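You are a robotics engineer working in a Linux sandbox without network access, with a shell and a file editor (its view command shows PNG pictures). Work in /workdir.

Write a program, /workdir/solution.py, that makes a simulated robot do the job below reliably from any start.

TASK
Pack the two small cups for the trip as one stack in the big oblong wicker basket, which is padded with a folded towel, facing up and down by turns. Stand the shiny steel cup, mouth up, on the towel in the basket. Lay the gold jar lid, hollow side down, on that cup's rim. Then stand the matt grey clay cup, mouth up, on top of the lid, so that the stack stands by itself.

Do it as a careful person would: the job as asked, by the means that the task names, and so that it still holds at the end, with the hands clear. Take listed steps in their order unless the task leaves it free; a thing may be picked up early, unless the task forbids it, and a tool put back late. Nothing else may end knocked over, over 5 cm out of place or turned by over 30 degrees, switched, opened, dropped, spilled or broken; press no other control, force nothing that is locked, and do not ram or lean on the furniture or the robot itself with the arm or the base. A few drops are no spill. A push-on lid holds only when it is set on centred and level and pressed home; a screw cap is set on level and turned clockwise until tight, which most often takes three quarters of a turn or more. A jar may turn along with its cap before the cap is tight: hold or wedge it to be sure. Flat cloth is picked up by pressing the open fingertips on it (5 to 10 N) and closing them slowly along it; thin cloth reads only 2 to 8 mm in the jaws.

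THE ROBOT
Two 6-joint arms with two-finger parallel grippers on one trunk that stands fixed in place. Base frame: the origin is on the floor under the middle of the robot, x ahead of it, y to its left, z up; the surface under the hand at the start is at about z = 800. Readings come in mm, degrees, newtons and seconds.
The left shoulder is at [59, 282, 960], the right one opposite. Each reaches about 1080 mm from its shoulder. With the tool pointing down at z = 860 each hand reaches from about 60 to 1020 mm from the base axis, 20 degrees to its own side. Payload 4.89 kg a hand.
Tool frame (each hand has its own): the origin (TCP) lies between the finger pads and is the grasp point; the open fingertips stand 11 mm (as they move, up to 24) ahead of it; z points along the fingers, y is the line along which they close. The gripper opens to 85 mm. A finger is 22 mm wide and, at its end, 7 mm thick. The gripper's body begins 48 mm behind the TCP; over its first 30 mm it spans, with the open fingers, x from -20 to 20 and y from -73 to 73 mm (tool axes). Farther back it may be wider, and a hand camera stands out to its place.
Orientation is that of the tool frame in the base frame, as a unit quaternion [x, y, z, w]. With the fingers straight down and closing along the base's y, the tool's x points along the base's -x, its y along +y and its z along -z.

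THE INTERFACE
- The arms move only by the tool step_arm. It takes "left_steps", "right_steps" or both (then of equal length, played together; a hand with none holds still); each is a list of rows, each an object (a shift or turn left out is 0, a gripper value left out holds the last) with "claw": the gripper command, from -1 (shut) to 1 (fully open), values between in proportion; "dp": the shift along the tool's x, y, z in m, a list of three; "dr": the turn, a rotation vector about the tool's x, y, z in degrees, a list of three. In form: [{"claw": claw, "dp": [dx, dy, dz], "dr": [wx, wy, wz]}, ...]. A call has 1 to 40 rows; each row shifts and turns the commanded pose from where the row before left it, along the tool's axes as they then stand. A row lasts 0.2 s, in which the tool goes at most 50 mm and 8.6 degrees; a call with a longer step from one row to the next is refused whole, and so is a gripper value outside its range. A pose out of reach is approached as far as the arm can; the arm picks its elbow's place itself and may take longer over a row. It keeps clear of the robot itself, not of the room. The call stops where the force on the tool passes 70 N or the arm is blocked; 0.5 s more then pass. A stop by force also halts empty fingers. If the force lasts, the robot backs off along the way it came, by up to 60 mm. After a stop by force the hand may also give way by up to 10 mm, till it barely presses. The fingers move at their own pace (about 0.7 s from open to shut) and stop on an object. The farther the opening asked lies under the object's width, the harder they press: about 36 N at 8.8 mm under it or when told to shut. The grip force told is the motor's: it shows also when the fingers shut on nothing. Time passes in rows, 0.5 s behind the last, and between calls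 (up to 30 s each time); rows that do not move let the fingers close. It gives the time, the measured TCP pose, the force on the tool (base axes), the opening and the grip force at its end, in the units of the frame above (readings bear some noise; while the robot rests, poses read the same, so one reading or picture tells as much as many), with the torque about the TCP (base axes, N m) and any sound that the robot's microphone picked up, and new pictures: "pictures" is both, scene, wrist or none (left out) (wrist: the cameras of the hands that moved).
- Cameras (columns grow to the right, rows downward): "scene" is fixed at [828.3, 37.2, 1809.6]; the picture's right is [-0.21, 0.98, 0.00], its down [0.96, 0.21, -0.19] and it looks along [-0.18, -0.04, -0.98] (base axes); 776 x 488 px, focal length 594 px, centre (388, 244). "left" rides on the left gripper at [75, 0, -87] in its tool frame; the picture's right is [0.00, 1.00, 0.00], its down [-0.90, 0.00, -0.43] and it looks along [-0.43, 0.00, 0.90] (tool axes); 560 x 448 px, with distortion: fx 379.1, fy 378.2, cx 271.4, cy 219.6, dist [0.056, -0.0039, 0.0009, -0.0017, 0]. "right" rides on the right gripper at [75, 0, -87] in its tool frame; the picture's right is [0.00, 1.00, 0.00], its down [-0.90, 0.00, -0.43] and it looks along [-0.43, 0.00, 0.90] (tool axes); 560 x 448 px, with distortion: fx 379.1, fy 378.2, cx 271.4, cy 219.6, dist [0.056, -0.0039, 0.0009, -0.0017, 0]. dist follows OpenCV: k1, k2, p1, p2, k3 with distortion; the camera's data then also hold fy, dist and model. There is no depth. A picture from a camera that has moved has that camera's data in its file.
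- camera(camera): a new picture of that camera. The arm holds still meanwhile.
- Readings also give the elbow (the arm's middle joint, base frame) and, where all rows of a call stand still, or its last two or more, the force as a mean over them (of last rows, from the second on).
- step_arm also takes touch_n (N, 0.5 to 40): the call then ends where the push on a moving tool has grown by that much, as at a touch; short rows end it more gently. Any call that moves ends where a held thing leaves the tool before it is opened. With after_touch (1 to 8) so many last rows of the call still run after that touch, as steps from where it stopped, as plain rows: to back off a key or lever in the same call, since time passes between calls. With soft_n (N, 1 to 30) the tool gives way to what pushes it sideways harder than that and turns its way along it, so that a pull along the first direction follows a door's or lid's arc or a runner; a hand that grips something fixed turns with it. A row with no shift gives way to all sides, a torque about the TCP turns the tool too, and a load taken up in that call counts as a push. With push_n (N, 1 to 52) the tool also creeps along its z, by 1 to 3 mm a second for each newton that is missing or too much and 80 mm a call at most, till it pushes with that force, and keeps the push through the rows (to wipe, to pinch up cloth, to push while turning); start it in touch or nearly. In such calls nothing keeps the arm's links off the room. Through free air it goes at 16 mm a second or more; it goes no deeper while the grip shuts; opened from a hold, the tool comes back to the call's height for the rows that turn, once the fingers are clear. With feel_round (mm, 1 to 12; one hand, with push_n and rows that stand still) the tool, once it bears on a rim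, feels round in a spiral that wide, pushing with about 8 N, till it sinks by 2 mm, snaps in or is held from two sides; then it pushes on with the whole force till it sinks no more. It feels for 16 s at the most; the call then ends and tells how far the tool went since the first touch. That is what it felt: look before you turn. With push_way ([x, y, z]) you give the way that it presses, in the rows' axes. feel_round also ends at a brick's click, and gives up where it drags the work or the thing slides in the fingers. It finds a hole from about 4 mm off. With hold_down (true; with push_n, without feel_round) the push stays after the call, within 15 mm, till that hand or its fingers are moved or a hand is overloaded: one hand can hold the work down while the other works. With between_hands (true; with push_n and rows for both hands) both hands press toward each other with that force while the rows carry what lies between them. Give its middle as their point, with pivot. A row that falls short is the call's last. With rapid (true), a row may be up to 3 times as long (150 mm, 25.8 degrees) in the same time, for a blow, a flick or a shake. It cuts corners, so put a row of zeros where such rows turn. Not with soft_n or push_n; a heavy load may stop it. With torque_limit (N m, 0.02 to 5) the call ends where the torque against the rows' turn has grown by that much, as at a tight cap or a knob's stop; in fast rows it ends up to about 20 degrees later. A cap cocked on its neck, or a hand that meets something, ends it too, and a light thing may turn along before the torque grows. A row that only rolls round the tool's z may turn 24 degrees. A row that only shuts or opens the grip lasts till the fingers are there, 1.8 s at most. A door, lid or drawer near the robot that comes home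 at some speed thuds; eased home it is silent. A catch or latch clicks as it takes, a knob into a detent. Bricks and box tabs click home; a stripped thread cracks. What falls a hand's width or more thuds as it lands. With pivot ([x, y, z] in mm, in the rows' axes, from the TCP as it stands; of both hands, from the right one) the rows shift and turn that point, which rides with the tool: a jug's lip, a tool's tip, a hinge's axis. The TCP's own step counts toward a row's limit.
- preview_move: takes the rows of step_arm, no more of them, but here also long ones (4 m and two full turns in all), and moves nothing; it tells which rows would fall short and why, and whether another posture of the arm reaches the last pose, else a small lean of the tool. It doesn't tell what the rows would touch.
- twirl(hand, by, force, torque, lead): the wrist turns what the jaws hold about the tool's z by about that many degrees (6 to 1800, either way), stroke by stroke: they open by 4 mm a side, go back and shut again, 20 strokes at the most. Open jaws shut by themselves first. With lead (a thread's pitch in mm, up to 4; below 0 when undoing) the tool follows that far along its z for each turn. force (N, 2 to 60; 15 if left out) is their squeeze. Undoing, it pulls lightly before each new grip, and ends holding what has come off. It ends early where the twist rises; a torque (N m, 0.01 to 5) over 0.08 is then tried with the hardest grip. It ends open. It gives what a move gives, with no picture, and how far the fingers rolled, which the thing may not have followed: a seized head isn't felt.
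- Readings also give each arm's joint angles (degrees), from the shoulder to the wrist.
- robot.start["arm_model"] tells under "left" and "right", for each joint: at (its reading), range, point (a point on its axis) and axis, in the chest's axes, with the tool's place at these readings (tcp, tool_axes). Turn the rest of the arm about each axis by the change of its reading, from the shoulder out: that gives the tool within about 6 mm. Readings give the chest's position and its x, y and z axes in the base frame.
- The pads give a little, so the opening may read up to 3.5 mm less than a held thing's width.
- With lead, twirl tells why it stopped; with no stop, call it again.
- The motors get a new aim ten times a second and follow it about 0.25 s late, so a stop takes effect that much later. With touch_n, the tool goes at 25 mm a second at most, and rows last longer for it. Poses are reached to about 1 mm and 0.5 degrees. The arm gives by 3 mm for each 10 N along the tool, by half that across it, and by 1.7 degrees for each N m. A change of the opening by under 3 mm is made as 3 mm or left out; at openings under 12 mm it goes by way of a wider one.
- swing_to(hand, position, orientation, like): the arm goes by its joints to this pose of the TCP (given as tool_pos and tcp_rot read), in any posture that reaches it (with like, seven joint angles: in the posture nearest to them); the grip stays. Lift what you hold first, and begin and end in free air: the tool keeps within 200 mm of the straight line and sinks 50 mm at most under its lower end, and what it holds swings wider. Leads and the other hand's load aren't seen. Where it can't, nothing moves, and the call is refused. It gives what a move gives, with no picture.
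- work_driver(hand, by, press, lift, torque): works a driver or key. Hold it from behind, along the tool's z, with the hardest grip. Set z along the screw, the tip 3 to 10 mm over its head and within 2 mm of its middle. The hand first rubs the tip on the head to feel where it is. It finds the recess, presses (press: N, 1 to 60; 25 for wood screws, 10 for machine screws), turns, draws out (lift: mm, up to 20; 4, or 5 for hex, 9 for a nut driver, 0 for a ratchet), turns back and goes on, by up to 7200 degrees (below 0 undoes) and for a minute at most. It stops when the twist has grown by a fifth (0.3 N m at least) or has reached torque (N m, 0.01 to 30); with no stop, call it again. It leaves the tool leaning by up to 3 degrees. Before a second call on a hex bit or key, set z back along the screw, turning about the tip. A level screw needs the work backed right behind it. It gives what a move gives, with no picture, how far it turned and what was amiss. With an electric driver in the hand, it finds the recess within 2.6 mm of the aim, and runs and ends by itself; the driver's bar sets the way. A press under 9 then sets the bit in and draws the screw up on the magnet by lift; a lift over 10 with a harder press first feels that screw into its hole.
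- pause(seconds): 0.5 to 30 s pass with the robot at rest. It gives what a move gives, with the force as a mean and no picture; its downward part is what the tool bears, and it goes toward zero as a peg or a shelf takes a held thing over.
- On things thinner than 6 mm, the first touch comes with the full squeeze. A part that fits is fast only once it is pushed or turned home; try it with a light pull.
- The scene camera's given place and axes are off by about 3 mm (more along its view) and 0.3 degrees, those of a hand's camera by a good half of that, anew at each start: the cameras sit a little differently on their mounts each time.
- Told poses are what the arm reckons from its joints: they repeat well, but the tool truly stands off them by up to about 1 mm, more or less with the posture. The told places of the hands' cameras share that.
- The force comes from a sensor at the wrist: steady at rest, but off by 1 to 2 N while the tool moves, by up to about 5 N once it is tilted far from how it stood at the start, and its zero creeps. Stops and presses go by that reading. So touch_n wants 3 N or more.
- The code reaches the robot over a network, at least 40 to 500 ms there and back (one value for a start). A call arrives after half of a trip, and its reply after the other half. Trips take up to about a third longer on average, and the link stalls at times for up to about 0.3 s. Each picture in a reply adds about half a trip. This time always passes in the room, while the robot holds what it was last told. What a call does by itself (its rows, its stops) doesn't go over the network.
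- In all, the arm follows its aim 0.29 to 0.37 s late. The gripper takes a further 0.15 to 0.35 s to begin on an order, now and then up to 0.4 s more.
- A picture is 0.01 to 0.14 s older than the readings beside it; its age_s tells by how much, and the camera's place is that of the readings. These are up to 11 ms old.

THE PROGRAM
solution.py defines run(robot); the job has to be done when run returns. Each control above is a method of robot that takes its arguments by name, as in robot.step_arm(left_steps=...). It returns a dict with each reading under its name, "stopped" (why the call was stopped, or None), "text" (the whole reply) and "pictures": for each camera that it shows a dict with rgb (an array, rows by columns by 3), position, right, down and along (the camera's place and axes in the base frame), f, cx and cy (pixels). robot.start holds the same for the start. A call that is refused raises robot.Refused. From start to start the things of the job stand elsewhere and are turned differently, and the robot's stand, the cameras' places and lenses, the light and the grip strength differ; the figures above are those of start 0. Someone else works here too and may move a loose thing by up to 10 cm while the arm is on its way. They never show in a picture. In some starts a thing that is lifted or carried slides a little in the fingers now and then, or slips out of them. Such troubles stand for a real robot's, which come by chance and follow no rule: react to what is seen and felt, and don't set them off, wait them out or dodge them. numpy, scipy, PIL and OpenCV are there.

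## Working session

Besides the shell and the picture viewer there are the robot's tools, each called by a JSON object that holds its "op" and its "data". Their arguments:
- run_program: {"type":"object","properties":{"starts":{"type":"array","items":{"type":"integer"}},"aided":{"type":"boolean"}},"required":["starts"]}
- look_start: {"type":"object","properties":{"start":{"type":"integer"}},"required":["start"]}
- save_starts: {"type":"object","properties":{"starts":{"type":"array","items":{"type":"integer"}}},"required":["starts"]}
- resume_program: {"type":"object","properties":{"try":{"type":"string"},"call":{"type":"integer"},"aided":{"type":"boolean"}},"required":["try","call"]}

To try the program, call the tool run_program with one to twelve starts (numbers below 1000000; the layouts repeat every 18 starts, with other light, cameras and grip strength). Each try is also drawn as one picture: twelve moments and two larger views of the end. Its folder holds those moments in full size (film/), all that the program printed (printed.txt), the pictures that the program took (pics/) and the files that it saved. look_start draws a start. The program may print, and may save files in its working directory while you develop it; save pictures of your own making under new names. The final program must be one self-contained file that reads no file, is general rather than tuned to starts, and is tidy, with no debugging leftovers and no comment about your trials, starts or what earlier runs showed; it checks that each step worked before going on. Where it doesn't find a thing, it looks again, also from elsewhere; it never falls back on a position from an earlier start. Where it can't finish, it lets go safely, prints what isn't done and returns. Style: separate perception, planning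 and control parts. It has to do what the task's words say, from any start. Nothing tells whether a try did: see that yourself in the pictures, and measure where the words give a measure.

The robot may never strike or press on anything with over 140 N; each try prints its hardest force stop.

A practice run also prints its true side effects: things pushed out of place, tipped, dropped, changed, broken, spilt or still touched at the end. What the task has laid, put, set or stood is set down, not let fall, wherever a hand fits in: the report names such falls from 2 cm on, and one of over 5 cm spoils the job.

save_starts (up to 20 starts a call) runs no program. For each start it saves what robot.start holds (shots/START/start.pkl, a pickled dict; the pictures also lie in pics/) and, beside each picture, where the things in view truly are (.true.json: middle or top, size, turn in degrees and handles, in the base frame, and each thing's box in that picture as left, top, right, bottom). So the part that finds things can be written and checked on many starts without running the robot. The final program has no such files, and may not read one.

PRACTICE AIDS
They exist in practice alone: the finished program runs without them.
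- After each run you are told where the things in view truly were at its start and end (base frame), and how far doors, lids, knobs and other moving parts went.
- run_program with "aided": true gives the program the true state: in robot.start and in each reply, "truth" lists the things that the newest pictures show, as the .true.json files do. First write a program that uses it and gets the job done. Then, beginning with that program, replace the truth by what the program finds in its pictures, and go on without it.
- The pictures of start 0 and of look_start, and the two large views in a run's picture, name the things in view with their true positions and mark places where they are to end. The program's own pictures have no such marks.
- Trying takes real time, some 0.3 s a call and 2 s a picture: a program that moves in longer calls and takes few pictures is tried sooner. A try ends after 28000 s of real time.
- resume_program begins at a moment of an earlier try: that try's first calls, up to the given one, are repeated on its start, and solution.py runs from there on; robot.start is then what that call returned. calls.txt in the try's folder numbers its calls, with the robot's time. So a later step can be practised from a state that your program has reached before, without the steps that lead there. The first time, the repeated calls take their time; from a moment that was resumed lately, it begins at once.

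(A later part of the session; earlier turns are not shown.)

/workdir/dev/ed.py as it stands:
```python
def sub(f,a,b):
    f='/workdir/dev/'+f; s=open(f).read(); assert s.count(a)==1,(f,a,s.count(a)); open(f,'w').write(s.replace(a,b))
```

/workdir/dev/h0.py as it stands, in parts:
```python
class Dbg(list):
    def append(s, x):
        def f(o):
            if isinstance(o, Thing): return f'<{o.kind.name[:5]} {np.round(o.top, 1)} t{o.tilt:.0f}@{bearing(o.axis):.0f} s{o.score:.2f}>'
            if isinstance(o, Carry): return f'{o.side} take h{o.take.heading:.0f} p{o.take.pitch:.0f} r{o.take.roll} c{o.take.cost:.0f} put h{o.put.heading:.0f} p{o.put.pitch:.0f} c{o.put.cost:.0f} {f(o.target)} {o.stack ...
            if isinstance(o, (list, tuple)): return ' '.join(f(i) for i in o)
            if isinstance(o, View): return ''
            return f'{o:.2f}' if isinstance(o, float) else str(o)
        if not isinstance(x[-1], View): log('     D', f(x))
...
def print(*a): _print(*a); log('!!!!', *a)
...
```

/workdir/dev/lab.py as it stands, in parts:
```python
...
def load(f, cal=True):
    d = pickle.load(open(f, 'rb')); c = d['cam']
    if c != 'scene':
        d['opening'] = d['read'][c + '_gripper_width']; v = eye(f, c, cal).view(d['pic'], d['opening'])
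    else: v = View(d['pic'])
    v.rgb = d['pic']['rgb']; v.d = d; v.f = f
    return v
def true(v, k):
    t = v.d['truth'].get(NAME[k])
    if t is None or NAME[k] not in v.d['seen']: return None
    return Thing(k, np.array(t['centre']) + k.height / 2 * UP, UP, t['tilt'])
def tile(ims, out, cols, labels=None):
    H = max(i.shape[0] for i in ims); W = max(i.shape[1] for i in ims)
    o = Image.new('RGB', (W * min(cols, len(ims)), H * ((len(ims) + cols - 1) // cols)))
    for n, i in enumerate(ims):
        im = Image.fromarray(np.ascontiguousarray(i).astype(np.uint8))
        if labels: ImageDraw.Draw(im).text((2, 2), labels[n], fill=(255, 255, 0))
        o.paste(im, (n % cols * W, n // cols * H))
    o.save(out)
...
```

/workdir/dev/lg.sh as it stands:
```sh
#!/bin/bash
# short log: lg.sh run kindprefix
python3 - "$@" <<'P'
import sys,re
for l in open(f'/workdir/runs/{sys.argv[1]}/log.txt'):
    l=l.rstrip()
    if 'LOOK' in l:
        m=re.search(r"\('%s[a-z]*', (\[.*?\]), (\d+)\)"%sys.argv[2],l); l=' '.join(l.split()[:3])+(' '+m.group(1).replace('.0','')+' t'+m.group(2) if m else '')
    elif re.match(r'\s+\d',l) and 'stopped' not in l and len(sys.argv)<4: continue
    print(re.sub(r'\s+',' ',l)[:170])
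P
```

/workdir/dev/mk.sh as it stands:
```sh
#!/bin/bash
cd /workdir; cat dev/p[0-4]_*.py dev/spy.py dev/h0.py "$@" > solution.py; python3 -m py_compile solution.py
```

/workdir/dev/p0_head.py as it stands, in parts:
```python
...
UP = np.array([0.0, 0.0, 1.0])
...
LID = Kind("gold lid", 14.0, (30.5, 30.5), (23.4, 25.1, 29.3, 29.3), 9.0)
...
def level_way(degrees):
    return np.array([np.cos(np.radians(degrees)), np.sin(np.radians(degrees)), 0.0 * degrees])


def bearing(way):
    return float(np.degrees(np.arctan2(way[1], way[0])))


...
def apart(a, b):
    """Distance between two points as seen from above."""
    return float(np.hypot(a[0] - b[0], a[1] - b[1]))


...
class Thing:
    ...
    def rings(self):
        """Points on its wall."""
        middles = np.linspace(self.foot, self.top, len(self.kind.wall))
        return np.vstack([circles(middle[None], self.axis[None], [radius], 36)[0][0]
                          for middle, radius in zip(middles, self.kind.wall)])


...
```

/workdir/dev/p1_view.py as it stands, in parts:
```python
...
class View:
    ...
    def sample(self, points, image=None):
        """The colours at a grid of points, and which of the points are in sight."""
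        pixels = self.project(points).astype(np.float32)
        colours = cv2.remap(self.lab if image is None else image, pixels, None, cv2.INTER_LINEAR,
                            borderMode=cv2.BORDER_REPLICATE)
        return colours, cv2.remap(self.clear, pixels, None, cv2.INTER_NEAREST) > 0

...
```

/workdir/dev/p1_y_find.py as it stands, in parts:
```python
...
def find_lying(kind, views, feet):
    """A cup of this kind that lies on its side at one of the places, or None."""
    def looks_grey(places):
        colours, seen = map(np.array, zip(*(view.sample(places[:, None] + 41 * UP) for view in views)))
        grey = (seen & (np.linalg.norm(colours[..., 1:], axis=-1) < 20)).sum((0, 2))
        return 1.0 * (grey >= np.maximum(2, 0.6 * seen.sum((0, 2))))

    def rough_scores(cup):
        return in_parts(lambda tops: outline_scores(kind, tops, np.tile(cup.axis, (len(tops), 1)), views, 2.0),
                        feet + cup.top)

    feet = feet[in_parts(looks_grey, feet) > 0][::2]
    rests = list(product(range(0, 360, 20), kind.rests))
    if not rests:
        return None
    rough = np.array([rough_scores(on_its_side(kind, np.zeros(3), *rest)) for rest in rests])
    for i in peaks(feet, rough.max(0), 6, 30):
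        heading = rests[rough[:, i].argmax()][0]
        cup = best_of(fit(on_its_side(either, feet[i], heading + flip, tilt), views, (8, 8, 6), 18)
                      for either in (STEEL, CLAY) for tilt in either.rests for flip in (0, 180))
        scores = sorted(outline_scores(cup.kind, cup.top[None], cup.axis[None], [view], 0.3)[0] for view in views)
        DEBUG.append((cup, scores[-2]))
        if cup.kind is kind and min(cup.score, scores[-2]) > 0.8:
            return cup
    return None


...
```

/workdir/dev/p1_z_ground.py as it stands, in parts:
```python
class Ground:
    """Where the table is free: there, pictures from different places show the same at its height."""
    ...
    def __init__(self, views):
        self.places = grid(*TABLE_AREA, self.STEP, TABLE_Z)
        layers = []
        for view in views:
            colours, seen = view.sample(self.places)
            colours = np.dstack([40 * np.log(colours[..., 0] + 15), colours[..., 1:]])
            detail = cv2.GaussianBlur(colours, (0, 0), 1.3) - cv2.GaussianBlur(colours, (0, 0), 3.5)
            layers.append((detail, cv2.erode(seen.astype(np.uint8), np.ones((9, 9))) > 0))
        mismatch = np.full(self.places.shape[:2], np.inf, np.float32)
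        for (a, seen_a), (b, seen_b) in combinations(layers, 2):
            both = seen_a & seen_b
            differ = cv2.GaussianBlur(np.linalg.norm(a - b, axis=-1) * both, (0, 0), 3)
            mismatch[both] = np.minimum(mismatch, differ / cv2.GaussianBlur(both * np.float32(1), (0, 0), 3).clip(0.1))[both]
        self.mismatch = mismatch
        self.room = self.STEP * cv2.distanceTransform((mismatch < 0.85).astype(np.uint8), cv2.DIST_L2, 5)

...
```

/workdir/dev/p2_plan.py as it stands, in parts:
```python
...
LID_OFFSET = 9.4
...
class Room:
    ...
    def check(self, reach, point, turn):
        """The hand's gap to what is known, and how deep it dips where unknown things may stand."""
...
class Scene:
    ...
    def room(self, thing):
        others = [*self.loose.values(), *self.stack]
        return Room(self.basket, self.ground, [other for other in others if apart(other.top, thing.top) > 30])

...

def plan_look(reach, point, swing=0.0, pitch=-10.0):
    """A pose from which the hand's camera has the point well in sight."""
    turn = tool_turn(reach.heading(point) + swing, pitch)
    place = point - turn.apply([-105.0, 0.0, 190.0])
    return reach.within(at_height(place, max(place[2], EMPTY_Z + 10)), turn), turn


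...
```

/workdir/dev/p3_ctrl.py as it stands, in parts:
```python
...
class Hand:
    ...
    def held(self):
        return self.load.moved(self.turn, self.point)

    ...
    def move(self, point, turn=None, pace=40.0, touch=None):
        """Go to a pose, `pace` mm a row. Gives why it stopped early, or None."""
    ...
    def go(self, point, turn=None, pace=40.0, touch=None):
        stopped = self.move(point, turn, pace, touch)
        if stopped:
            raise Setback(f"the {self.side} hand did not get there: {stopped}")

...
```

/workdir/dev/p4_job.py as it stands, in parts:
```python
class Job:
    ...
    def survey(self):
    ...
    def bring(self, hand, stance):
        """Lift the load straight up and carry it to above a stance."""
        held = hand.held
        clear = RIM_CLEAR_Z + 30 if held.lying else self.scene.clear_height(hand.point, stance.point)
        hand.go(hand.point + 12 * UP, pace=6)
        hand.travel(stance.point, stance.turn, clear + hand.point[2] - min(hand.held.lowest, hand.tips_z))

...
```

View /workdir/start0/pics/000_scene.png

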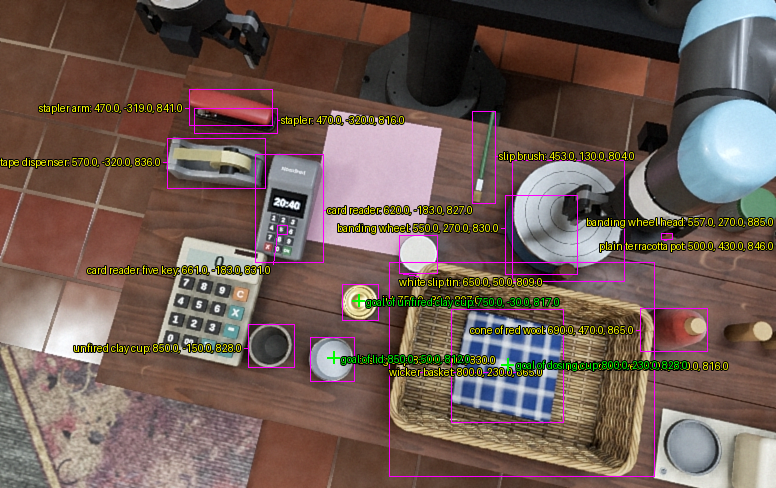

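```bash
cd /workdir; cat > /tmp/g.py <<'E'
exec(open('/workdir/dev/lab.py').read())
ims=[];labs=[]
for run in ('021_start9','013_start22','013_start25','013_start27'):
    vs=[load(f) for f in sorted(glob.glob(f'/workdir/runs/{run}/0*look-over-table.pkl'))[:8]]
    if not vs: vs=[load(f) for f in sorted(glob.glob(f'/workdir/runs/{run}/0*.pkl'))[:8]]
    g=Ground(vs)
    im=np.zeros(g.room.shape+(3,),np.uint8)
    col,seen=zip(*[v.sample(g.places,np.asarray(v.rgb,np.float32)) for v in vs])
    col=np.array(col);seen=np.array(seen)
    im=(col*seen[...,None]).sum(0)/np.maximum(seen.sum(0),1)[...,None]
    im[g.room>0]=0.5*im[g.room>0]+[0,100,0]
    im[g.room>25]+=[0,0,100]
    ims.append(np.clip(im,0,255)); labs.append(run)
tile(ims,'/workdir/tmp/g.png',2,labs)
E
python3 /tmp/g.py
```

```text
(no output)
```

View /workdir/tmp/g.png

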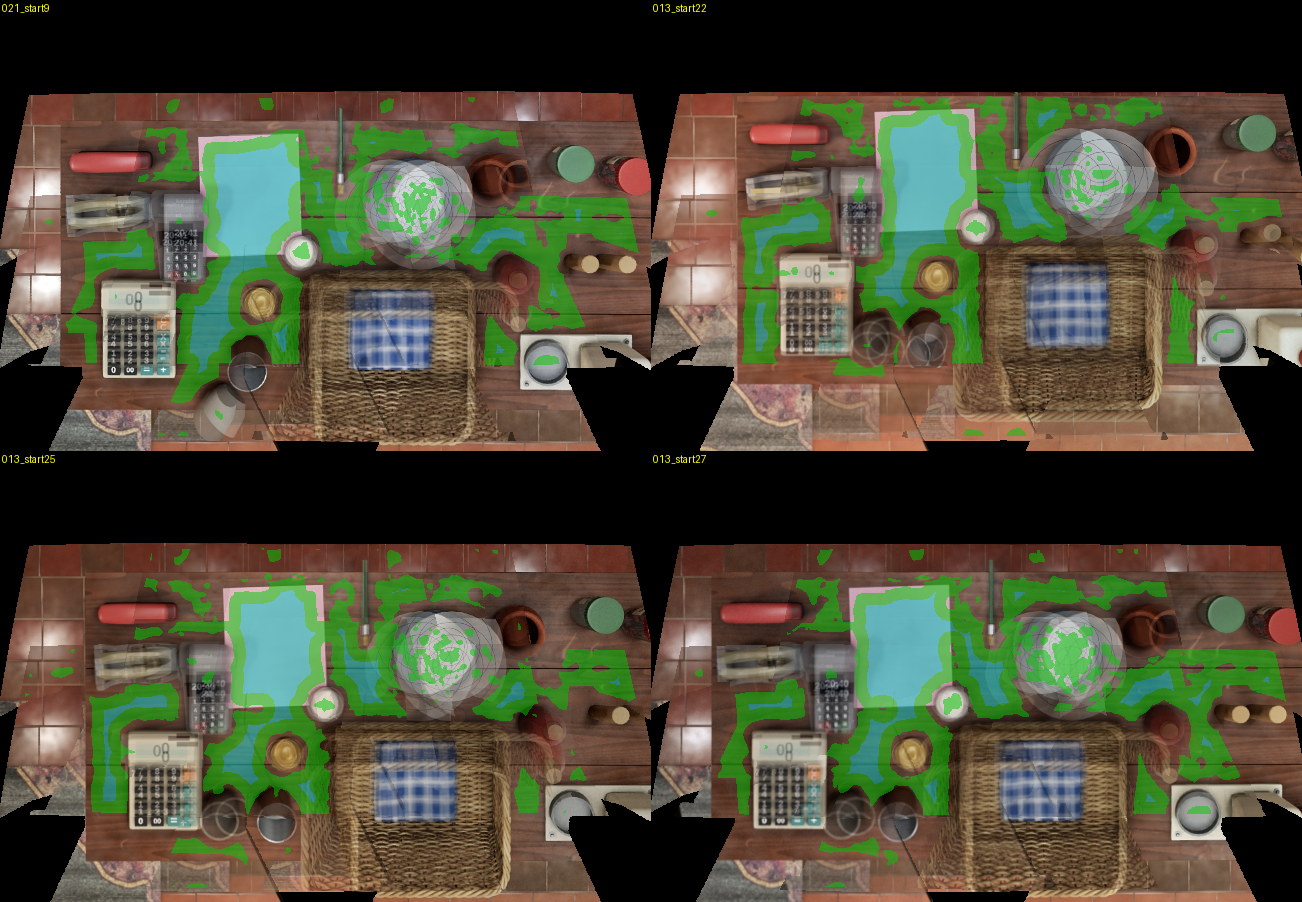

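```bash
cd /workdir; grep -l "slipped" runs/*/log.txt | tr '\n' ' '; echo; for r in 019_start4 019_start9 019_start10 019_start15; do echo == $r; dev/lg.sh $r unf all | grep -B7 -A5 "slipped" | head -16; done; grep -H "slipped" runs/*/printed.txt | cut -c1-120
```

```text
runs/013_start27/log.txt runs/016_start2/log.txt runs/019_start15/log.txt runs/019_start4/log.txt runs/019_start9/log.txt runs/021_start9/log.txt 
== 019_start4
 49.6 r 8 [899.0, -199.2, 849.4] 85.3 0.1 [-0.1, 0.4, 0.5]
LOOK 11 pick [900, -200, 828] t0
 D <clay [ 898.8 -199.4 855.5] t0@-91 s1.65> 1.00
 52.0 r 1 [899.1, -199.3, 849.6] 67.6 20.1 [0.3, 0.4, 0.5]
 53.0 r 1 [899.0, -199.3, 849.6] 67.6 19.4 [-0.1, 0.3, 0.4]
 54.3 r 2 [899.0, -199.2, 861.1] 67.6 19.4 [0.4, 0.7, -0.8]
 55.9 r 3 [898.8, -200.1, 932.0] 58.4 0.4 [0.5, 0.4, 0.2] stopped in row 3 (right hand): the held thing left the tool;
!!!! drop setback the clay cup slipped from the right hand
 57.1 r 1 [898.7, -200.2, 931.9] 85.3 0.1 [0.5, 0.4, 0.3]
 58.1 r 1 [898.7, -200.2, 931.9] 85.3 0.1 [0.5, 0.3, 0.3]
 62.2 r 3 [896.3, -199.9, 990.3] 85.3 0.0 [0.1, 0.3, 0.4]
 65.0 r 9 [824.5, -207.2, 1045.3] 85.3 0.1 [0.8, 0.4, -0.1]
LOOK 12 seek [1002, -88, 831] t87
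== 019_start9
 50.4 r 8 [949.8, -249.9, 849.4] 85.1 0.0 [0.3, 0.9, -0.3]
LOOK 11 pick [950, -250, 828] t0
 D <clay [ 949.2 -249.6 855.4] t0@31 s1.81> 1.00
 53.0 r 1 [949.8, -249.9, 849.6] 65.4 17.0 [0.2, 1.0, -0.4]
 54.0 r 1 [949.8, -249.9, 849.5] 65.4 17.0 [0.2, 1.0, -0.3]
 55.2 r 2 [949.0, -249.9, 860.8] 65.4 17.2 [0.2, 0.2, -1.8]
 56.9 r 3 [949.4, -250.1, 931.7] 60.4 0.0 [-0.4, 0.0, -0.6] stopped in row 3 (right hand): the held thing left the tool;
!!!! drop setback the clay cup slipped from the right hand
 58.5 r 1 [949.4, -250.2, 931.7] 85.1 0.1 [0.0, 0.5, -0.6]
 59.5 r 1 [949.4, -250.2, 931.7] 85.1 0.1 [-0.2, 0.2, -0.4]
 63.5 r 3 [949.6, -250.2, 989.3] 85.1 0.2 [0.4, 0.6, -0.8]
 65.7 r 7 [836.3, -253.8, 1045.4] 85.1 0.1 [0.1, 0.3, -0.7]
LOOK 12 seek [1038, -206, 831] t87
== 019_start10
== 019_start15
 215.0 r 8 [580.7, -50.8, 836.7] 84.8 0.0 [-2.4, -0.3, -1.2]
LOOK 39 pick [588, -52, 831] t87
 D <clay [561. -51.5 832.7] t87@179 s1.04> 0.86
 216.7 r 1 [580.7, -50.8, 837.2] 66.4 19.9 [-2.5, -0.8, -1.8]
 217.5 r 1 [580.9, -51.0, 837.1] 66.4 19.9 [-2.4, -0.7, -1.6]
 218.6 r 2 [580.9, -51.0, 848.7] 66.4 19.9 [-3.6, -1.0, -2.7]
 219.9 r 7 [580.6, -50.8, 947.8] 59.6 0.0 [-3.2, -0.9, -1.3] stopped in row 5 (right hand): the held thing left the tool;
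!!!! Setback: the clay cup slipped from the right hand
 221.3 r 1 [580.6, -50.9, 947.8] 85.2 0.1 [-2.7, -0.7, -1.4]
 222.2 r 1 [580.6, -50.9, 947.8] 85.2 0.1 [-2.7, -0.9, -1.3]
 225.8 r 2 [580.7, -51.0, 989.7] 85.2 0.1 [-3.1, -1.1, -1.7]
 227.2 r 4 [523.1, -79.3, 1045.3] 85.2 0.1 [-2.0, 0.4, -1.3]
 229.5 r 8 [522.9, -78.9, 1045.5] 85.2 0.0 [0.8, -0.6, 0.2]
runs/013_start27/printed.txt:Setback: the steel cup slipped from the left hand
runs/016_start2/printed.txt:CRASH Setback('the steel cup slipped from the right hand') 858
runs/019_start15/printed.txt:Setback: the clay cup slipped from the right hand
runs/019_start4/printed.txt:drop setback the clay cup slipped from the right hand
runs/019_start9/printed.txt:drop setback the clay cup slipped from the right hand
runs/021_start9/printed.txt:Setback: the steel cup slipped from the left hand
runs/021_start9/printed.txt:Setback: the clay cup slipped from the right hand
```

```bash
cd /workdir; python3 - <<'E'
import json
for t in json.load(open('shots/0/pics/000_scene.true.json')) if isinstance(json.load(open('shots/0/pics/000_scene.true.json')),list) else json.load(open('shots/0/pics/000_scene.true.json'))['things']:
    print(t['name'],t.get('centre'),t.get('size'))
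E
dev/lg.sh 021_start9 unf all | grep -n -A22 "LOOK 52" | cut -c1-150
```

```text
dosing cup [850.0, -50.0, 830.0] [68.0, 66.0, 60.0]
folded tea towel [800.0, 230.0, 816.0] [158.0, 164.0, 17.0]
lid [750.0, -30.0, 807.0] [61.0, 61.0, 14.0]
unfired clay cup [850.0, -150.0, 828.0] [68.0, 65.0, 55.0]
banding wheel head [557.0, 270.0, 885.0] None
banding wheel [550.0, 270.0, 830.0] [170.0, 170.0, 60.0]
stapler arm [470.0, -319.0, 841.0] None
plain terracotta pot [500.0, 430.0, 846.0] [92.0, 88.0, 92.0]
cone of red wool [690.0, 470.0, 865.0] [72.0, 72.0, 130.0]
wicker basket [800.0, 230.0, 865.0] [360.0, 250.0, 130.0]
stapler [470.0, -320.0, 816.0] [150.0, 38.0, 32.0]
tape dispenser [570.0, -320.0, 836.0] [150.0, 58.0, 72.0]
card reader [620.0, -183.0, 827.0] [80.0, 170.0, 53.0]
slip brush [453.0, 130.0, 804.0] [170.0, 14.0, 8.0]
card reader five key [661.0, -183.0, 831.0] None
white slip tin [650.0, 50.0, 809.0] [64.0, 64.0, 18.0]
225:LOOK 52 pick [1038, -206, 831] t87
226- D <clay [1060.3 -221. 831.9] t88@-34 s1.15> 1.00
227- 378.0 r 6 [1026.1, -211.1, 873.2] 85.1 0.1 [-0.2, -0.2, -0.6]
228-LOOK 53 pick [1038, -206, 831] t87
229- D <clay [1059.1 -220.7 834.8] t87@-35 s1.06> 1.00
230- 380.8 r 8 [1042.1, -209.8, 839.1] 85.1 0.1 [0.1, 0.1, -0.3]
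231-LOOK 54 pick [1038, -206, 831] t87
232- D <clay [1060.3 -220.6 832.8] t88@-34 s1.12> 0.89
233- 382.1 r 1 [1043.1, -210.2, 838.2] 85.1 0.1 [0.1, -0.1, 0.2]
234- 383.9 r 1 [1043.1, -210.2, 838.4] 64.2 17.7 [0.1, 0.0, -0.1]
235- 384.9 r 1 [1043.1, -210.2, 838.4] 64.2 17.7 [-0.6, -0.3, 0.2]
236- 386.1 r 2 [1043.5, -210.2, 849.4] 64.2 17.8 [0.1, -0.8, -1.9]
237- 387.8 r 8 [1019.5, -210.8, 963.2] 60.4 0.1 [-0.7, 0.6, -0.5] stopped in row 6 (right hand): the held thing left the tool; HEARD
238-!!!! Setback: the clay cup slipped from the right hand
239- 389.3 r 1 [1019.4, -210.9, 963.5] 85.1 0.1 [-0.5, 0.1, -1.1]
240- 390.3 r 1 [1019.4, -210.9, 963.5] 85.1 0.0 [-0.3, 0.1, -0.9]
241- 394.1 r 2 [1015.2, -211.4, 989.5] 85.1 0.0 [-0.3, -0.1, -0.1]
242- 396.8 r 9 [827.9, -222.2, 1045.7] 85.1 0.1 [0.0, 0.5, 0.1]
243-LOOK 55 seek [277335, 3664, -59981] t47
244- 400.7 r 13 [941.9, -349.4, 999.8] 85.1 0.1 [-0.2, 1.1, -0.3]
245-LOOK 56 seek [277335, 3664, -59981] t47
246- 404.2 r 12 [863.1, -219.3, 1000.3] 85.1 0.0 [0.3, 0.0, -0.2]
247-LOOK 57 seek [277335, 3664, -59981] t47
```

```bash
cd /workdir; cat > /tmp/e.py <<'E'
exec(open('/workdir/dev/ed.py').read())
sub('p1_y_find.py','if cup.kind is kind and min(cup.score, scores[-2]) > 0.8:','if cup.kind is kind and cup.score > 0.88 and scores[-2] > 0.8:')
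sub('p1_z_ground.py','        self.mismatch = mismatch\n','')
sub('p2_plan.py','''def plan_look(''','''def plan_draw_in(reach, scene, held, point, turn, goal):
    """Where a low way toward the goal ends, for a cup that may have rolled to the table's edge; or None."""
    room, shift = scene.room(held), min(90.0, apart(goal, point)) * level_way(bearing(goal - point))
    gaps = [min(room.check(reach, point + part, turn)[0], room.tree.query(held.rings() + part)[0].min())
            for part in (shift / 2, shift)]
    return point + shift if min(gaps) > 15 else None


def plan_look(''')
sub('p4_job.py','''        hand.go(hand.point + 12 * UP, pace=6)
''','''        hand.go(hand.point + (30 if held.lying else 12) * UP, pace=6)
        if held.lying:
            inward = plan_draw_in(hand.reach, self.scene, hand.held, hand.point, hand.turn, stance.point)
            if inward is not None:
                hand.move(inward, pace=5, touch=4)
''')
sub('p4_job.py','"""Lift the load straight up and carry it to above a stance."""','"""Lift the load and carry it to above a stance."""')
E
cat dev/ed.py; python3 /tmp/e.py; grep -n "least_squares\|suppress\|combinations" dev/p*.py; cat dev/s_resume.py; cat /tmp/mode.py; cat dev/s_right.py dev/s_lay.py
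```

```text
def sub(f,a,b):
    f='/workdir/dev/'+f; s=open(f).read(); assert s.count(a)==1,(f,a,s.count(a)); open(f,'w').write(s.replace(a,b))
dev/p0_head.py:5:from contextlib import suppress
dev/p0_head.py:7:from itertools import combinations, product
dev/p0_head.py:11:from scipy.optimize import least_squares
dev/p1_z_ground.py:15:        for (a, seen_a), (b, seen_b) in combinations(layers, 2):
dev/p4_job.py:257:            with suppress(Setback):
dev/p4_job.py:261:            with suppress(Setback):
_Job = Job
def Job(spy):
    now = spy.start
    spy.start = pickle.load(open(f'/workdir/shots/{START}/start.pkl', 'rb'))
    job = _Job(spy)
    for h in job.hands.values():
        h.reading = now; h.point, h.turn = h.measured(); h.release()
    return job
def prepare(spy, job):
    job.last_seen[CLAY] = np.array(LAST)
START = 9; LAST = [950., -250, 900]
def prepare(spy, job):
    rng = np.random.default_rng(int(spy.start['pictures']['scene']['rgb'].sum()))
    job.survey()
    mode = rng.integers(4) if MODE is None else MODE
    (lay if mode < 2 else drop)(spy, job, STEEL if mode == 0 else CLAY, rng)
    log('#### SCENARIO DONE', mode)
def lay(spy, job, kind, rng):
    """practice scenario: take a cup and let it topple somewhere"""
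    for _ in range(4):
        try: return lay_once(spy, job, kind, rng)
        except Setback as s:
            print('lay setback', s)
            for h in job.hands.values(): job.free(h)
def lay_once(spy, job, kind, rng):
    thing = job.scene.loose.pop(kind, None) or job.seek(kind)
    job.last_seen[kind] = thing.middle
    opts = [(st.cost, h.side, st) for h in job.hands.values() for p in (0, 10, 20, 30) for st in [plan_stance(h.reach, job.scene.room(thing), thing, p)] if st]
    _, side, st = min(opts, key=lambda o: o[0]); hand = job.use(side)
    job.pick(hand, thing, st)
    hand.go(hand.point + 12 * UP, pace=6); hand.rise(1000)
    g = job.scene.ground; pl = g.places[::5, ::5].reshape(-1, 3); fr = g.free_radius(pl)
    for o in job.scene.loose.values(): fr = np.minimum(fr, np.linalg.norm((pl - o.middle)[:, :2], axis=1) - 50)
    for o in LAID: fr = np.minimum(fr, np.linalg.norm((pl - o)[:, :2], axis=1) - 60)
    near = np.linalg.norm((pl - job.scene.basket.towel - [0, -320, 0])[:, :2], axis=1) < 330
    pl = pl[(fr > 24) & near & (pl[:, 0] > job.scene.basket.towel[0] - 220) & (pl[:, 0] < job.scene.basket.towel[0] + 80) & (job.scene.basket.outside(pl) > 60)]
    room = job.scene.room(thing); want = rng.uniform(-180, 180); want_x = job.scene.basket.towel[0] + rng.uniform(-220, 80)
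    for i in range(60000):
        p = pl[rng.integers(len(pl))]; head = hand.reach.heading(p) + rng.uniform(-150, 150); pitch = st.pitch + (rng.choice([-60, 55]) if kind is CLAY else -78)
        turn = tool_turn(head, pitch); th = hand.load.moved(turn, np.zeros(3))
        if abs(wrapped(bearing(th.axis) - want)) > 20 + i / 30 or abs(p[0] - want_x) > 30 + i / 20: continue
        pt = at_height(p - th.middle, TABLE_Z + 5 - th.lowest)
        if hand.reach.spare(pt, turn) > 15 and hand.reach.spare(at_height(pt, 1000), turn) > 10:
            gap, dip = room.check(hand.reach, pt, turn)
            if gap > 15 and dip < 0.6 and abs(wrapped(head - hand.reach.heading(p))) < (100 if pitch < 0 else 150): break
    hand.travel(pt, turn, 1000); hand.go(pt + 20 * UP, pace=12, touch=6); hand.move(pt, pace=4, touch=4)
    log('LAY', kind.name, np.round(p), 'mouth', round(bearing(hand.held.axis)), 'tilt', round(hand.held.tilt), 'pitch', pitch)
    hand.release(); spy.pause(seconds=1); hand.move(hand.point - 70 * hand.turn.apply(UP), pace=15); spy.pause(seconds=2)
    job.last_seen[kind] = p + rng.normal(size=3) * [35, 35, 0]
    return p
LAID = []

def drop(spy, job, kind, rng):
    """practice scenario: lift a thing at its place, lean it and open the fingers"""
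    for _ in range(4):
        try:
            thing = job.scene.loose.pop(kind, None) or job.seek(kind)
            job.last_seen[kind] = thing.middle
            opts = [(st.cost, h.side, st) for h in job.hands.values() for p in (0, 10, 20, 30) for st in [plan_stance(h.reach, job.scene.room(thing), thing, p)] if st]
            _, side, st = min(opts, key=lambda o: o[0]); hand = job.use(side)
            job.pick(hand, thing, st); hand.go(hand.point + 12 * UP, pace=6); hand.rise(hand.point[2] + 70)
            a = rng.uniform(-75, 75) + hand.reach.heading(hand.point)
            turn = Rotation.from_rotvec(-rng.uniform(44, 52) * level_way(a + 90), degrees=True) * hand.turn
            hand.go(hand.reach.within(hand.point + rng.normal(size=3) * [15, 15, 0], turn), turn, pace=15)
            hand.release(); spy.pause(seconds=2); log('DROP', kind.name, a)
            return
        except Setback as s:
            print('drop setback', s)
            for h in job.hands.values(): job.free(h)
```

```bash
cd /workdir; python3 - <<'E'
exec(open('/workdir/dev/ed.py').read())
sub('p0_head.py','from scipy.optimize import least_squares\n','')
E
cat > dev/final.sh <<'E'
#!/bin/bash
cd /workdir; cat dev/p[0-4]_*.py | grep -v "DEBUG.append" > solution.py; python3 -m py_compile solution.py
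E
chmod +x dev/final.sh; dev/mk.sh /tmp/mode.py dev/s_resume.py; tail -15 solution.py
```

```text
        import traceback; log(traceback.format_exc()); print('CRASH', repr(e), traceback.extract_tb(e.__traceback__)[-1].lineno)
    log('EYE', [h.eye.error for h in job.hands.values()])
    for h in job.hands.values(): np.save(f'eye_{h.side}.npy', h.eye.error)
    spy.tag = 'end'; spy.camera('scene')
START = 9; LAST = [950., -250, 900]
_Job = Job
def Job(spy):
    now = spy.start
    spy.start = pickle.load(open(f'/workdir/shots/{START}/start.pkl', 'rb'))
    job = _Job(spy)
    for h in job.hands.values():
        h.reading = now; h.point, h.turn = h.measured(); h.release()
    return job
def prepare(spy, job):
    job.last_seen[CLAY] = np.array(LAST)
```

{"op": "resume_program", "data": {"try": "019_start9", "call": 33, "aided": true}}

```text
start 9: the program ran to its end; ended at 485 s after 221 calls; force stops 0; side effects: none; picture: runs/022_start9/film.png
truly, at the start (base frame, mm): dosing cup middle [950.0, -150.0, 830.0], turned 0.0 degrees; folded tea towel middle [900.0, 130.0, 816.0], turned 0.0 degrees; lid middle [850.0, -130.0, 807.0], turned 0.0 degrees; unfired clay cup middle [950.0, -250.0, 828.0], turned 0.0 degrees; banding wheel head middle [657.0, 170.0, 885.0], turned to -0.0 degrees (shut 0.0, open 360.0); card reader middle [720.0, -283.0, 827.0], turned 90.0 degrees; card reader five key middle [761.0, -283.0, 831.0], slid to -0.0 (shut 0.0, open 2.0); card reader cancel key middle [793.0, -299.0, 825.0], slid to -0.0 (shut 0.0, open 2.0); card reader enter key middle [793.0, -266.0, 825.0], slid to -0.0 (shut 0.0, open 2.0); tape dispenser middle [670.0, -420.0, 836.0], turned 95.0 degrees; stapler arm middle [570.0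, -419.0, 841.0], turned to -0.0 degrees (shut 0.0, open 9.0); stapler middle [570.0, -420.0, 816.0], turned 90.0 degrees; slip brush middle [553.0, 30.0, 804.0], turned 0.0 degrees; banding wheel middle [650.0, 170.0, 830.0], turned 90.0 degrees; calculator clear key middle [880.0, -323.0, 824.0], slid to -0.0 (shut 0.0, open 3.0); calculator 9 key middle [880.0, -354.0, 824.0], slid to -0.0 (shut 0.0, open 3.0)
truly, at the end (base frame, mm): dosing cup middle [896.0, 136.0, 855.0], turned -13.0 degrees; folded tea towel middle [900.0, 130.0, 816.0], turned 0.0 degrees; lid middle [897.0, 146.0, 892.0], turned -13.0 degrees; unfired clay cup middle [899.0, 146.0, 926.0], turned 26.0 degrees; stapler arm middle [570.0, -419.0, 841.0], turned to -0.0 degrees (shut 0.0, open 9.0); plain terracotta pot middle [600.0, 330.0, 846.0], turned 0.0 degrees; stapler middle [570.0, -420.0, 816.0], turned 90.0 degrees; tape dispenser middle [670.0, -420.0, 836.0], turned 95.0 degrees; banding wheel head middle [657.0, 170.0, 885.0], turned to -0.0 degrees (shut 0.0, open 360.0); card reader middle [720.0, -283.0, 827.0], turned 90.0 degrees; cone of red wool middle [790.0, 370.0, 865.0], turned 0.0 degrees; yarn core middle [770.0, 490.0, 842.0], turned 0.0 degrees; banding wheel middle [650.0, 170.0, 830.0], turned 90.0 degrees; card reader five key middle [761.0, -283.0, 831.0], slid to -0.0 (shut 0.0, open 2.0); sheet of wrapping paper middle [640.0, -150.0, 800.0], its own corners [[763.0, -246.0, 800.0], [756.0, -46.0, 800.0], [517.0, -54.0, 801.0], [524.0, -254.0, 800.0]], 100% lying open; card reader cancel key middle [793.0, -299.0, 825.0], slid to -0.0 (shut 0.0, open 2.0)
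truly, parts that move: banding wheel head turns from 0 (shut) to 360 (open) degrees: -0 at the start, -0 to -0 on the way, -0 at the end; card reader five key slides from 0 (shut) to 2 (open) mm: -0 at the start, -0 to -0 on the way, -0 at the end; card reader cancel key slides from 0 (shut) to 2 (open) mm: -0 at the start, -0 to -0 on the way, -0 at the end; card reader enter key slides from 0 (shut) to 2 (open) mm: -0 at the start, -0 to -0 on the way, -0 at the end; stapler arm turns from 0 (shut) to 9 (open) degrees: -0 at the start, -0 to -0 on the way, -0 at the end; calculator clear key slides from 0 (shut) to 3 (open) mm: -0 at the start, -0 to -0 on the way, -0 at the end; calculator 9 key slides from 0 (shut) to 3 (open) mm: -0 at the start, -0 to -0 on the way, -0 at the end; calculator minus key slides from 0 (shut) to 3 (open) mm: -0 at the start, -0 to -0 on the way, -0 at the end
Setback: the steel cup is no longer where it was seen
Setback: the lid has shifted too far in the fingers
done
```

```bash
cd /workdir; dev/lg.sh 022_start9 unf | grep -v "D \[" | cut -c1-140 | sed -n 9,200p | grep -E "PLAN|!!!!|PUT|stopped|SHORT"; dev/lg.sh 022_start9 unf all | grep -A16 -E "LOOK [0-9]+ pick \[1038" | tail -14 | cut -c1-140
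```

```text
 D PLAN <steel [ 948.7 -151. 861.9] t0@-125 s1.73> right take h9 p10 r0 c11 put h12 p10 c10 <steel [ 680. -150. 860.] t0@0 s1.00> False
!!!! Setback: the steel cup is no longer where it was seen
 D PLAN <steel [1002.2 -83.1 861.4] t0@82 s1.75> right take h62 p35 r0 c58 put h13 p35 c35 <steel [ 680. -140. 860.] t0@0 s1.00> False
 149.9 r 23 [679.4, -140.5, 853.7] 67.3 23.5 [0.4, -0.3, -0.3] stopped in row 19 (right hand): the force on the tool change
 D PLAN <steel [ 679.7 -140.7 861. ] t0@-141 s1.65> left take h-33 p5 r0 c5 put h-10 p5 c7 <steel [896.5 136. 885. ] t0@0 s1.00> True
 194.4 l 24 [895.9, 135.2, 876.6] 66.5 17.1 [0.1, 1.4, 1.0] stopped in row 20 (left hand): the force on the tool changed
 D PUT <steel [896.5 136. 885. ] t0@0 s1.00> <steel [896. 135.8 885.4] t0@129 s1.38>
 D PLAN <gold [ 850.7 -130.2 812.4] t0@-82 s1.28> left take h13 p20 r0 c41 put h-9 p20 c20 <gold [896. 145.2 899.4] t0@0 s1.00> True
 229.8 l 24 [891.7, 145.7, 910.9] 60.8 28.5 [0.7, 2.1, 2.2] stopped in row 22 (left hand): the force on the tool changed
!!!! Setback: the lid has shifted too far in the fingers
 248.8 l 21 [663.7, -126.3, 827.8] 60.4 28.0 [0.0, 2.6, 2.1] stopped in row 17 (left hand): the force on the tool changed
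 D PLAN <gold [ 669.2 -129.5 813.2] t0@89 s1.29> left take h-33 p5 r0 c5 put h-9 p5 c5 <gold [895.3 144.8 899.7] t0@0 s1.00> True
 289.6 l 24 [895.5, 144.8, 908.0] 60.4 29.5 [0.1, 1.0, 0.9] stopped in row 21 (left hand): the force on the tool changed
 D PUT <gold [897.1 144.7 899.7] t0@0 s1.00> <gold [896.5 144.3 898.8] t1@-53 s1.14> <steel [895.6 135.4 885.7] t0@-72 s1.31>
 D PLAN <clay [1060.5 -222.2 832.3] t87@-34 s1.23> right take h-34 p20 r16 c57 put h130 p20 c30 <clay [ 662.3 -139. 832.9] t87@130 s1.00> Fa
 382.7 r 24 [676.1, -153.5, 839.3] 64.2 17.6 [0.7, 0.9, -0.5] stopped in row 18 (right hand): the force on the tool change
 D PLAN <clay [ 669.5 -134.2 832.9] t88@135 s1.50> right take h-45 p35 r0 c40 put h-46 p-53 c64 <clay [ 670. -130. 855.] t0@0 s1.00> False
 432.1 r 26 [675.4, -136.0, 835.2] 66.1 16.4 [1.6, 1.6, 0.0] stopped in row 21 (right hand): the force on the tool change
 D PLAN <clay [ 670.2 -129.7 854.9] t0@25 s2.05> left take h-33 p5 r0 c5 put h-9 p5 c12 <clay [896.7 145.8 953.8] t0@0 s1.00> True
 475.0 l 24 [896.2, 146.4, 948.5] 63.8 15.7 [0.1, 0.9, 1.2] stopped in row 20 (left hand): the force on the tool changed
 D PUT <clay [895.8 146.5 953.8] t0@0 s1.00> <clay [898.2 146.1 954.2] t0@6 s1.64> <gold [895.7 145.5 898.8] t1@-53 s1.14>
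!!!! done
 354.5 r 1 [1043.3, -209.9, 837.3] 64.2 17.5 [-0.2, -0.3, -0.8]
 356.3 r 5 [1043.3, -210.1, 866.7] 64.2 17.8 [-0.5, -0.9, -2.0]
 360.9 r 19 [955.1, -196.8, 868.4] 64.2 17.8 [0.0, -0.5, -1.4]
 363.1 r 7 [955.5, -195.7, 1020.0] 64.2 17.4 [0.2, -0.4, -2.0]
 370.6 r 33 [676.5, -153.4, 1020.0] 64.2 18.1 [1.1, 0.3, -1.0]
LOOK 50 look-at-load [681, -158, 1014] t87
 D <clay [ 662.2 -138.9 1015.7] t88@131 s1.10> 0.78
 378.1 r 16 [675.8, -153.9, 861.9] 64.2 17.6 [0.3, 0.7, -0.9]
LOOK 51 look-at-load [681, -159, 855] t87
 D <clay [ 662. -139.2 857.8] t88@131 s1.12> 0.75
 382.7 r 24 [676.1, -153.5, 839.3] 64.2 17.6 [0.7, 0.9, -0.5] stopped in row 18 (right hand): the force on the tool change
LOOK 52 look-at-load [681, -158, 833] t87
 D <clay [ 662.9 -137.9 833.9] t88@131 s1.10> 0.78
 384.6 r 1 [676.0, -153.5, 839.3] 85.1 0.0 [0.6, 0.7, -0.3]
```

View /workdir/runs/022_start9/film.png

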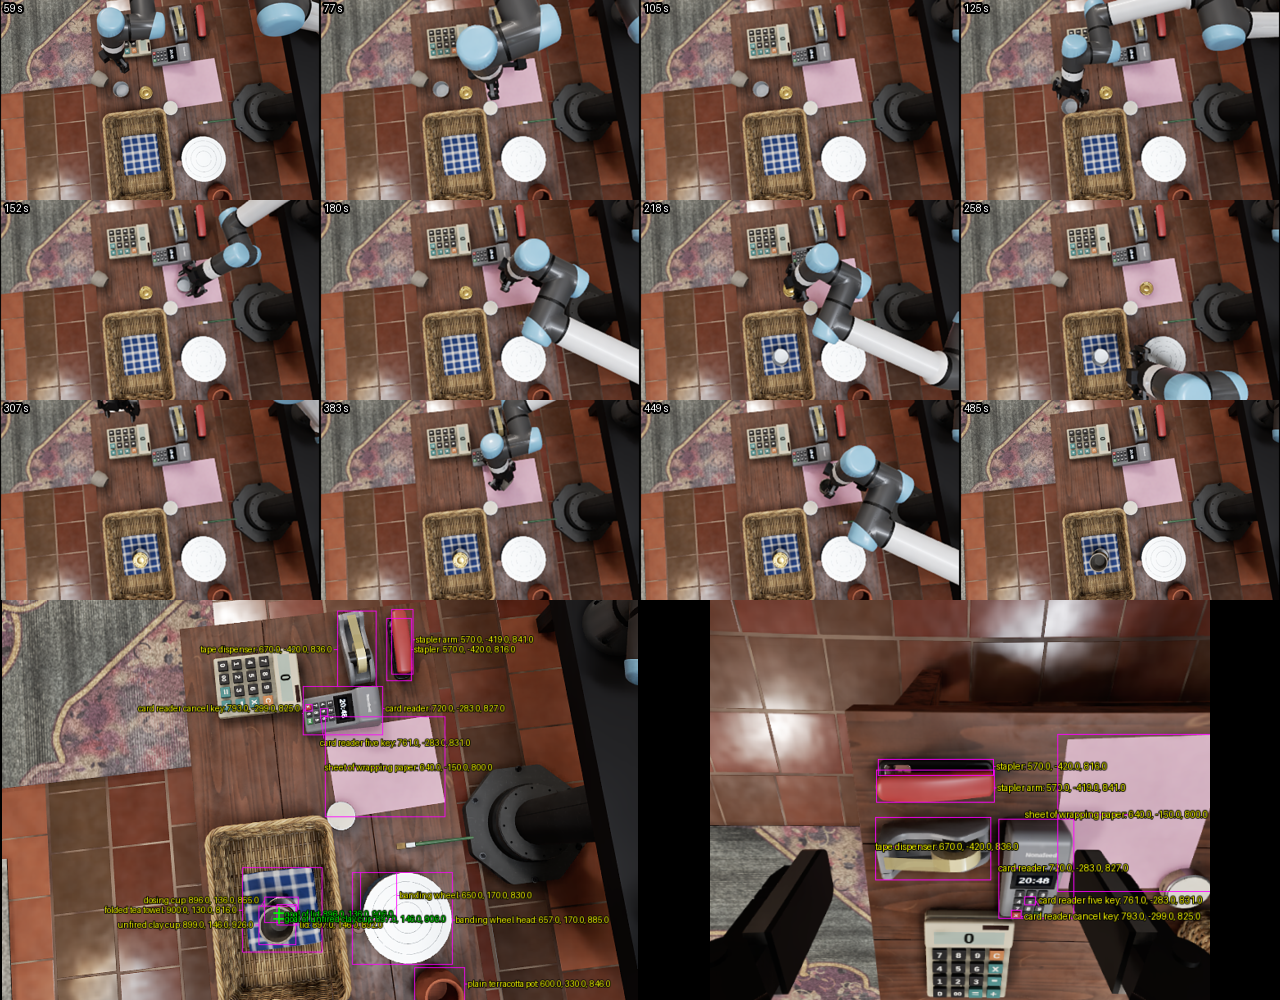

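```bash
cd /workdir; cat > dev/s_tip.py <<'E'
def prepare(spy, job):
    job.survey(); job.scene.lid_offset = 2.0
    orig = job.stack_up
    def su(hand, stance):
        kind = hand.load.kind
        try: return orig(hand, stance)
        finally:
            if kind is LID and job.scene.lid_offset < 9 and not hand.holds: job.scene.lid_offset = LID_OFFSET
    job.stack_up = su
E
dev/mk.sh dev/s_tip.py
```

```text
(no output)
```

{"op": "run_program", "data": {"starts": [6,13], "aided": true}}

```text
start 6: the program ran to its end; ended at 391 s after 243 calls; force stops 0; side effects: none; picture: runs/023_start6/film.png
truly, at the start (base frame, mm): dosing cup middle [900.0, -50.0, 830.0], turned 0.0 degrees; folded tea towel middle [850.0, 230.0, 816.0], turned 0.0 degrees; lid middle [800.0, -30.0, 807.0], turned 0.0 degrees; unfired clay cup middle [900.0, -150.0, 828.0], turned 0.0 degrees; stapler arm middle [520.0, -319.0, 841.0], turned to -0.0 degrees (shut 0.0, open 9.0); card reader middle [670.0, -183.0, 827.0], turned 90.0 degrees; card reader five key middle [711.0, -183.0, 831.0], slid to -0.0 (shut 0.0, open 2.0); stapler middle [520.0, -320.0, 816.0], turned 90.0 degrees; tape dispenser middle [620.0, -320.0, 836.0], turned 95.0 degrees; banding wheel head middle [607.0, 270.0, 885.0], turned to -0.0 degrees (shut 0.0, open 360.0); card reader cancel key middle [743.0, -199.0, 825.0], slid to -0.0 (shut 0.0, open 2.0); card reader enter key middle [743.0, -166.0, 825.0], slid to -0.0 (shut 0.0, open 2.0); sheet of wrapping paper middle [590.0, -50.0, 800.0], its own corners [[713.0, -146.0, 800.0], [706.0, 54.0, 800.0], [467.0, 46.0, 801.0], [474.0, -154.0, 800.0]], 100% lying open; slip brush middle [503.0, 130.0, 804.0], turned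 0.0 degrees; banding wheel middle [600.0, 270.0, 830.0], turned 90.0 degrees; calculator clear key middle [830.0, -223.0, 824.0], slid to -0.0 (shut 0.0, open 3.0)
truly, at the end (base frame, mm): dosing cup middle [846.0, 234.0, 855.0], turned -23.0 degrees; folded tea towel middle [850.0, 230.0, 816.0], turned 0.0 degrees; lid middle [845.0, 236.0, 892.0], turned -55.0 degrees; unfired clay cup middle [834.0, 236.0, 926.0], turned 32.0 degrees; plain terracotta pot middle [550.0, 430.0, 846.0], turned 0.0 degrees; stapler arm middle [520.0, -319.0, 841.0], turned to -0.0 degrees (shut 0.0, open 9.0); banding wheel head middle [607.0, 270.0, 885.0], turned to -0.0 degrees (shut 0.0, open 360.0); spare jar lid middle [520.0, 570.0, 872.0], turned -90.0 degrees; stapler middle [520.0, -320.0, 816.0], turned 90.0 degrees; spare jar middle [520.0, 570.0, 837.0], turned -90.0 degrees; tape dispenser middle [620.0, -320.0, 836.0], turned 95.0 degrees; banding wheel middle [600.0, 270.0, 830.0], turned 90.0 degrees; seed bead jar lid middle [540.0, 670.0, 872.0], turned -90.0 degrees; cone of red wool middle [740.0, 470.0, 865.0], turned 0.0 degrees; seed bead jar middle [540.0, 670.0, 837.0], turned -90.0 degrees; card reader middle [670.0, -183.0, 827.0], turned 90.0 degrees
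truly, parts that move: stapler arm turns from 0 (shut) to 9 (open) degrees: -0 at the start, -0 to -0 on the way, -0 at the end; card reader five key slides from 0 (shut) to 2 (open) mm: -0 at the start, -0 to -0 on the way, -0 at the end; banding wheel head turns from 0 (shut) to 360 (open) degrees: -0 at the start, -0 to -0 on the way, -0 at the end; card reader cancel key slides from 0 (shut) to 2 (open) mm: -0 at the start, -0 to -0 on the way, -0 at the end; card reader enter key slides from 0 (shut) to 2 (open) mm: -0 at the start, -0 to -0 on the way, -0 at the end; calculator clear key slides from 0 (shut) to 3 (open) mm: -0 at the start, -0 to -0 on the way, -0 at the end; calculator 7 key slides from 0 (shut) to 3 (open) mm: -0 at the start, -0 to -0 on the way, -0 at the end; calculator 8 key slides from 0 (shut) to 3 (open) mm: -0 at the start, -0 to -0 on the way, -0 at the end
Setback: the lid has shifted too far in the fingers
Setback: the lid has shifted too far in the fingers
Setback: the lid has shifted too far in the fingers
Setback: the lid has shifted too far in the fingers
Setback: the clay cup slipped from the left hand
done

start 13: the program ran to its end; ended at 267 s after 141 calls; force stops 0; side effects: none; picture: runs/023_start13/film.png
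truly, at the start (base frame, mm): dosing cup middle [900.0, -150.0, 830.0], turned 0.0 degrees; folded tea towel middle [850.0, 130.0, 816.0], turned 0.0 degrees; lid middle [800.0, -130.0, 807.0], turned 0.0 degrees; unfired clay cup middle [900.0, -250.0, 828.0], turned 0.0 degrees; banding wheel head middle [607.0, 170.0, 885.0], turned to -0.0 degrees (shut 0.0, open 360.0); card reader middle [670.0, -283.0, 827.0], turned 90.0 degrees; card reader five key middle [711.0, -283.0, 831.0], slid to -0.0 (shut 0.0, open 2.0); stapler arm middle [520.0, -419.0, 841.0], turned to -0.0 degrees (shut 0.0, open 9.0); tape dispenser middle [620.0, -420.0, 836.0], turned 95.0 degrees; card reader cancel key middle [743.0, -299.0, 825.0], slid to -0.0 (shut 0.0, open 2.0); card reader enter key middle [743.0, -266.0, 825.0], slid to -0.0 (shut 0.0, open 2.0); banding wheel middle [600.0, 170.0, 830.0], turned 90.0 degrees; slip brush middle [503.0, 30.0, 804.0], turned 0.0 degrees; stapler middle [520.0, -420.0, 816.0], turned 90.0 degrees; calculator clear key middle [830.0, -323.0, 824.0], slid to -0.0 (shut 0.0, open 3.0); calculator 9 key middle [830.0, -354.0, 824.0], slid to -0.0 (shut 0.0, open 3.0)
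truly, at the end (base frame, mm): dosing cup middle [848.0, 138.0, 855.0], turned -2.0 degrees; folded tea towel middle [850.0, 130.0, 816.0], turned 0.0 degrees; lid middle [848.0, 148.0, 892.0], turned -61.0 degrees; unfired clay cup middle [849.0, 149.0, 926.0], turned 36.0 degrees; spare jar lid middle [520.0, 470.0, 872.0], turned -90.0 degrees; stapler arm middle [520.0, -419.0, 841.0], turned to -0.0 degrees (shut 0.0, open 9.0); plain terracotta pot middle [550.0, 330.0, 846.0], turned 0.0 degrees; spare jar middle [520.0, 470.0, 837.0], turned -90.0 degrees; seed bead jar lid middle [540.0, 570.0, 872.0], turned -90.0 degrees; stapler middle [520.0, -420.0, 816.0], turned 90.0 degrees; tape dispenser middle [620.0, -420.0, 836.0], turned 95.0 degrees; seed bead jar middle [540.0, 570.0, 837.0], turned -90.0 degrees; banding wheel head middle [607.0, 170.0, 885.0], turned to -0.0 degrees (shut 0.0, open 360.0); card reader middle [670.0, -283.0, 827.0], turned 90.0 degrees; cone of red wool middle [740.0, 370.0, 865.0], turned 0.0 degrees; yarn core middle [720.0, 490.0, 842.0], turned 0.0 degrees
truly, parts that move: banding wheel head turns from 0 (shut) to 360 (open) degrees: -0 at the start, -0 to -0 on the way, -0 at the end; card reader five key slides from 0 (shut) to 2 (open) mm: -0 at the start, -0 to -0 on the way, -0 at the end; stapler arm turns from 0 (shut) to 9 (open) degrees: -0 at the start, -0 to -0 on the way, -0 at the end; card reader cancel key slides from 0 (shut) to 2 (open) mm: -0 at the start, -0 to -0 on the way, -0 at the end; card reader enter key slides from 0 (shut) to 2 (open) mm: -0 at the start, -0 to -0 on the way, -0 at the end; calculator clear key slides from 0 (shut) to 3 (open) mm: -0 at the start, -0 to -0 on the way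, -0 at the end; calculator 9 key slides from 0 (shut) to 3 (open) mm: -0 at the start, -0 to -0 on the way, -0 at the end; calculator times key slides from 0 (shut) to 3 (open) mm: -0 at the start, -0 to -0 on the way, -0 at the end
Setback: the lid tipped into the cup's mouth
done
```

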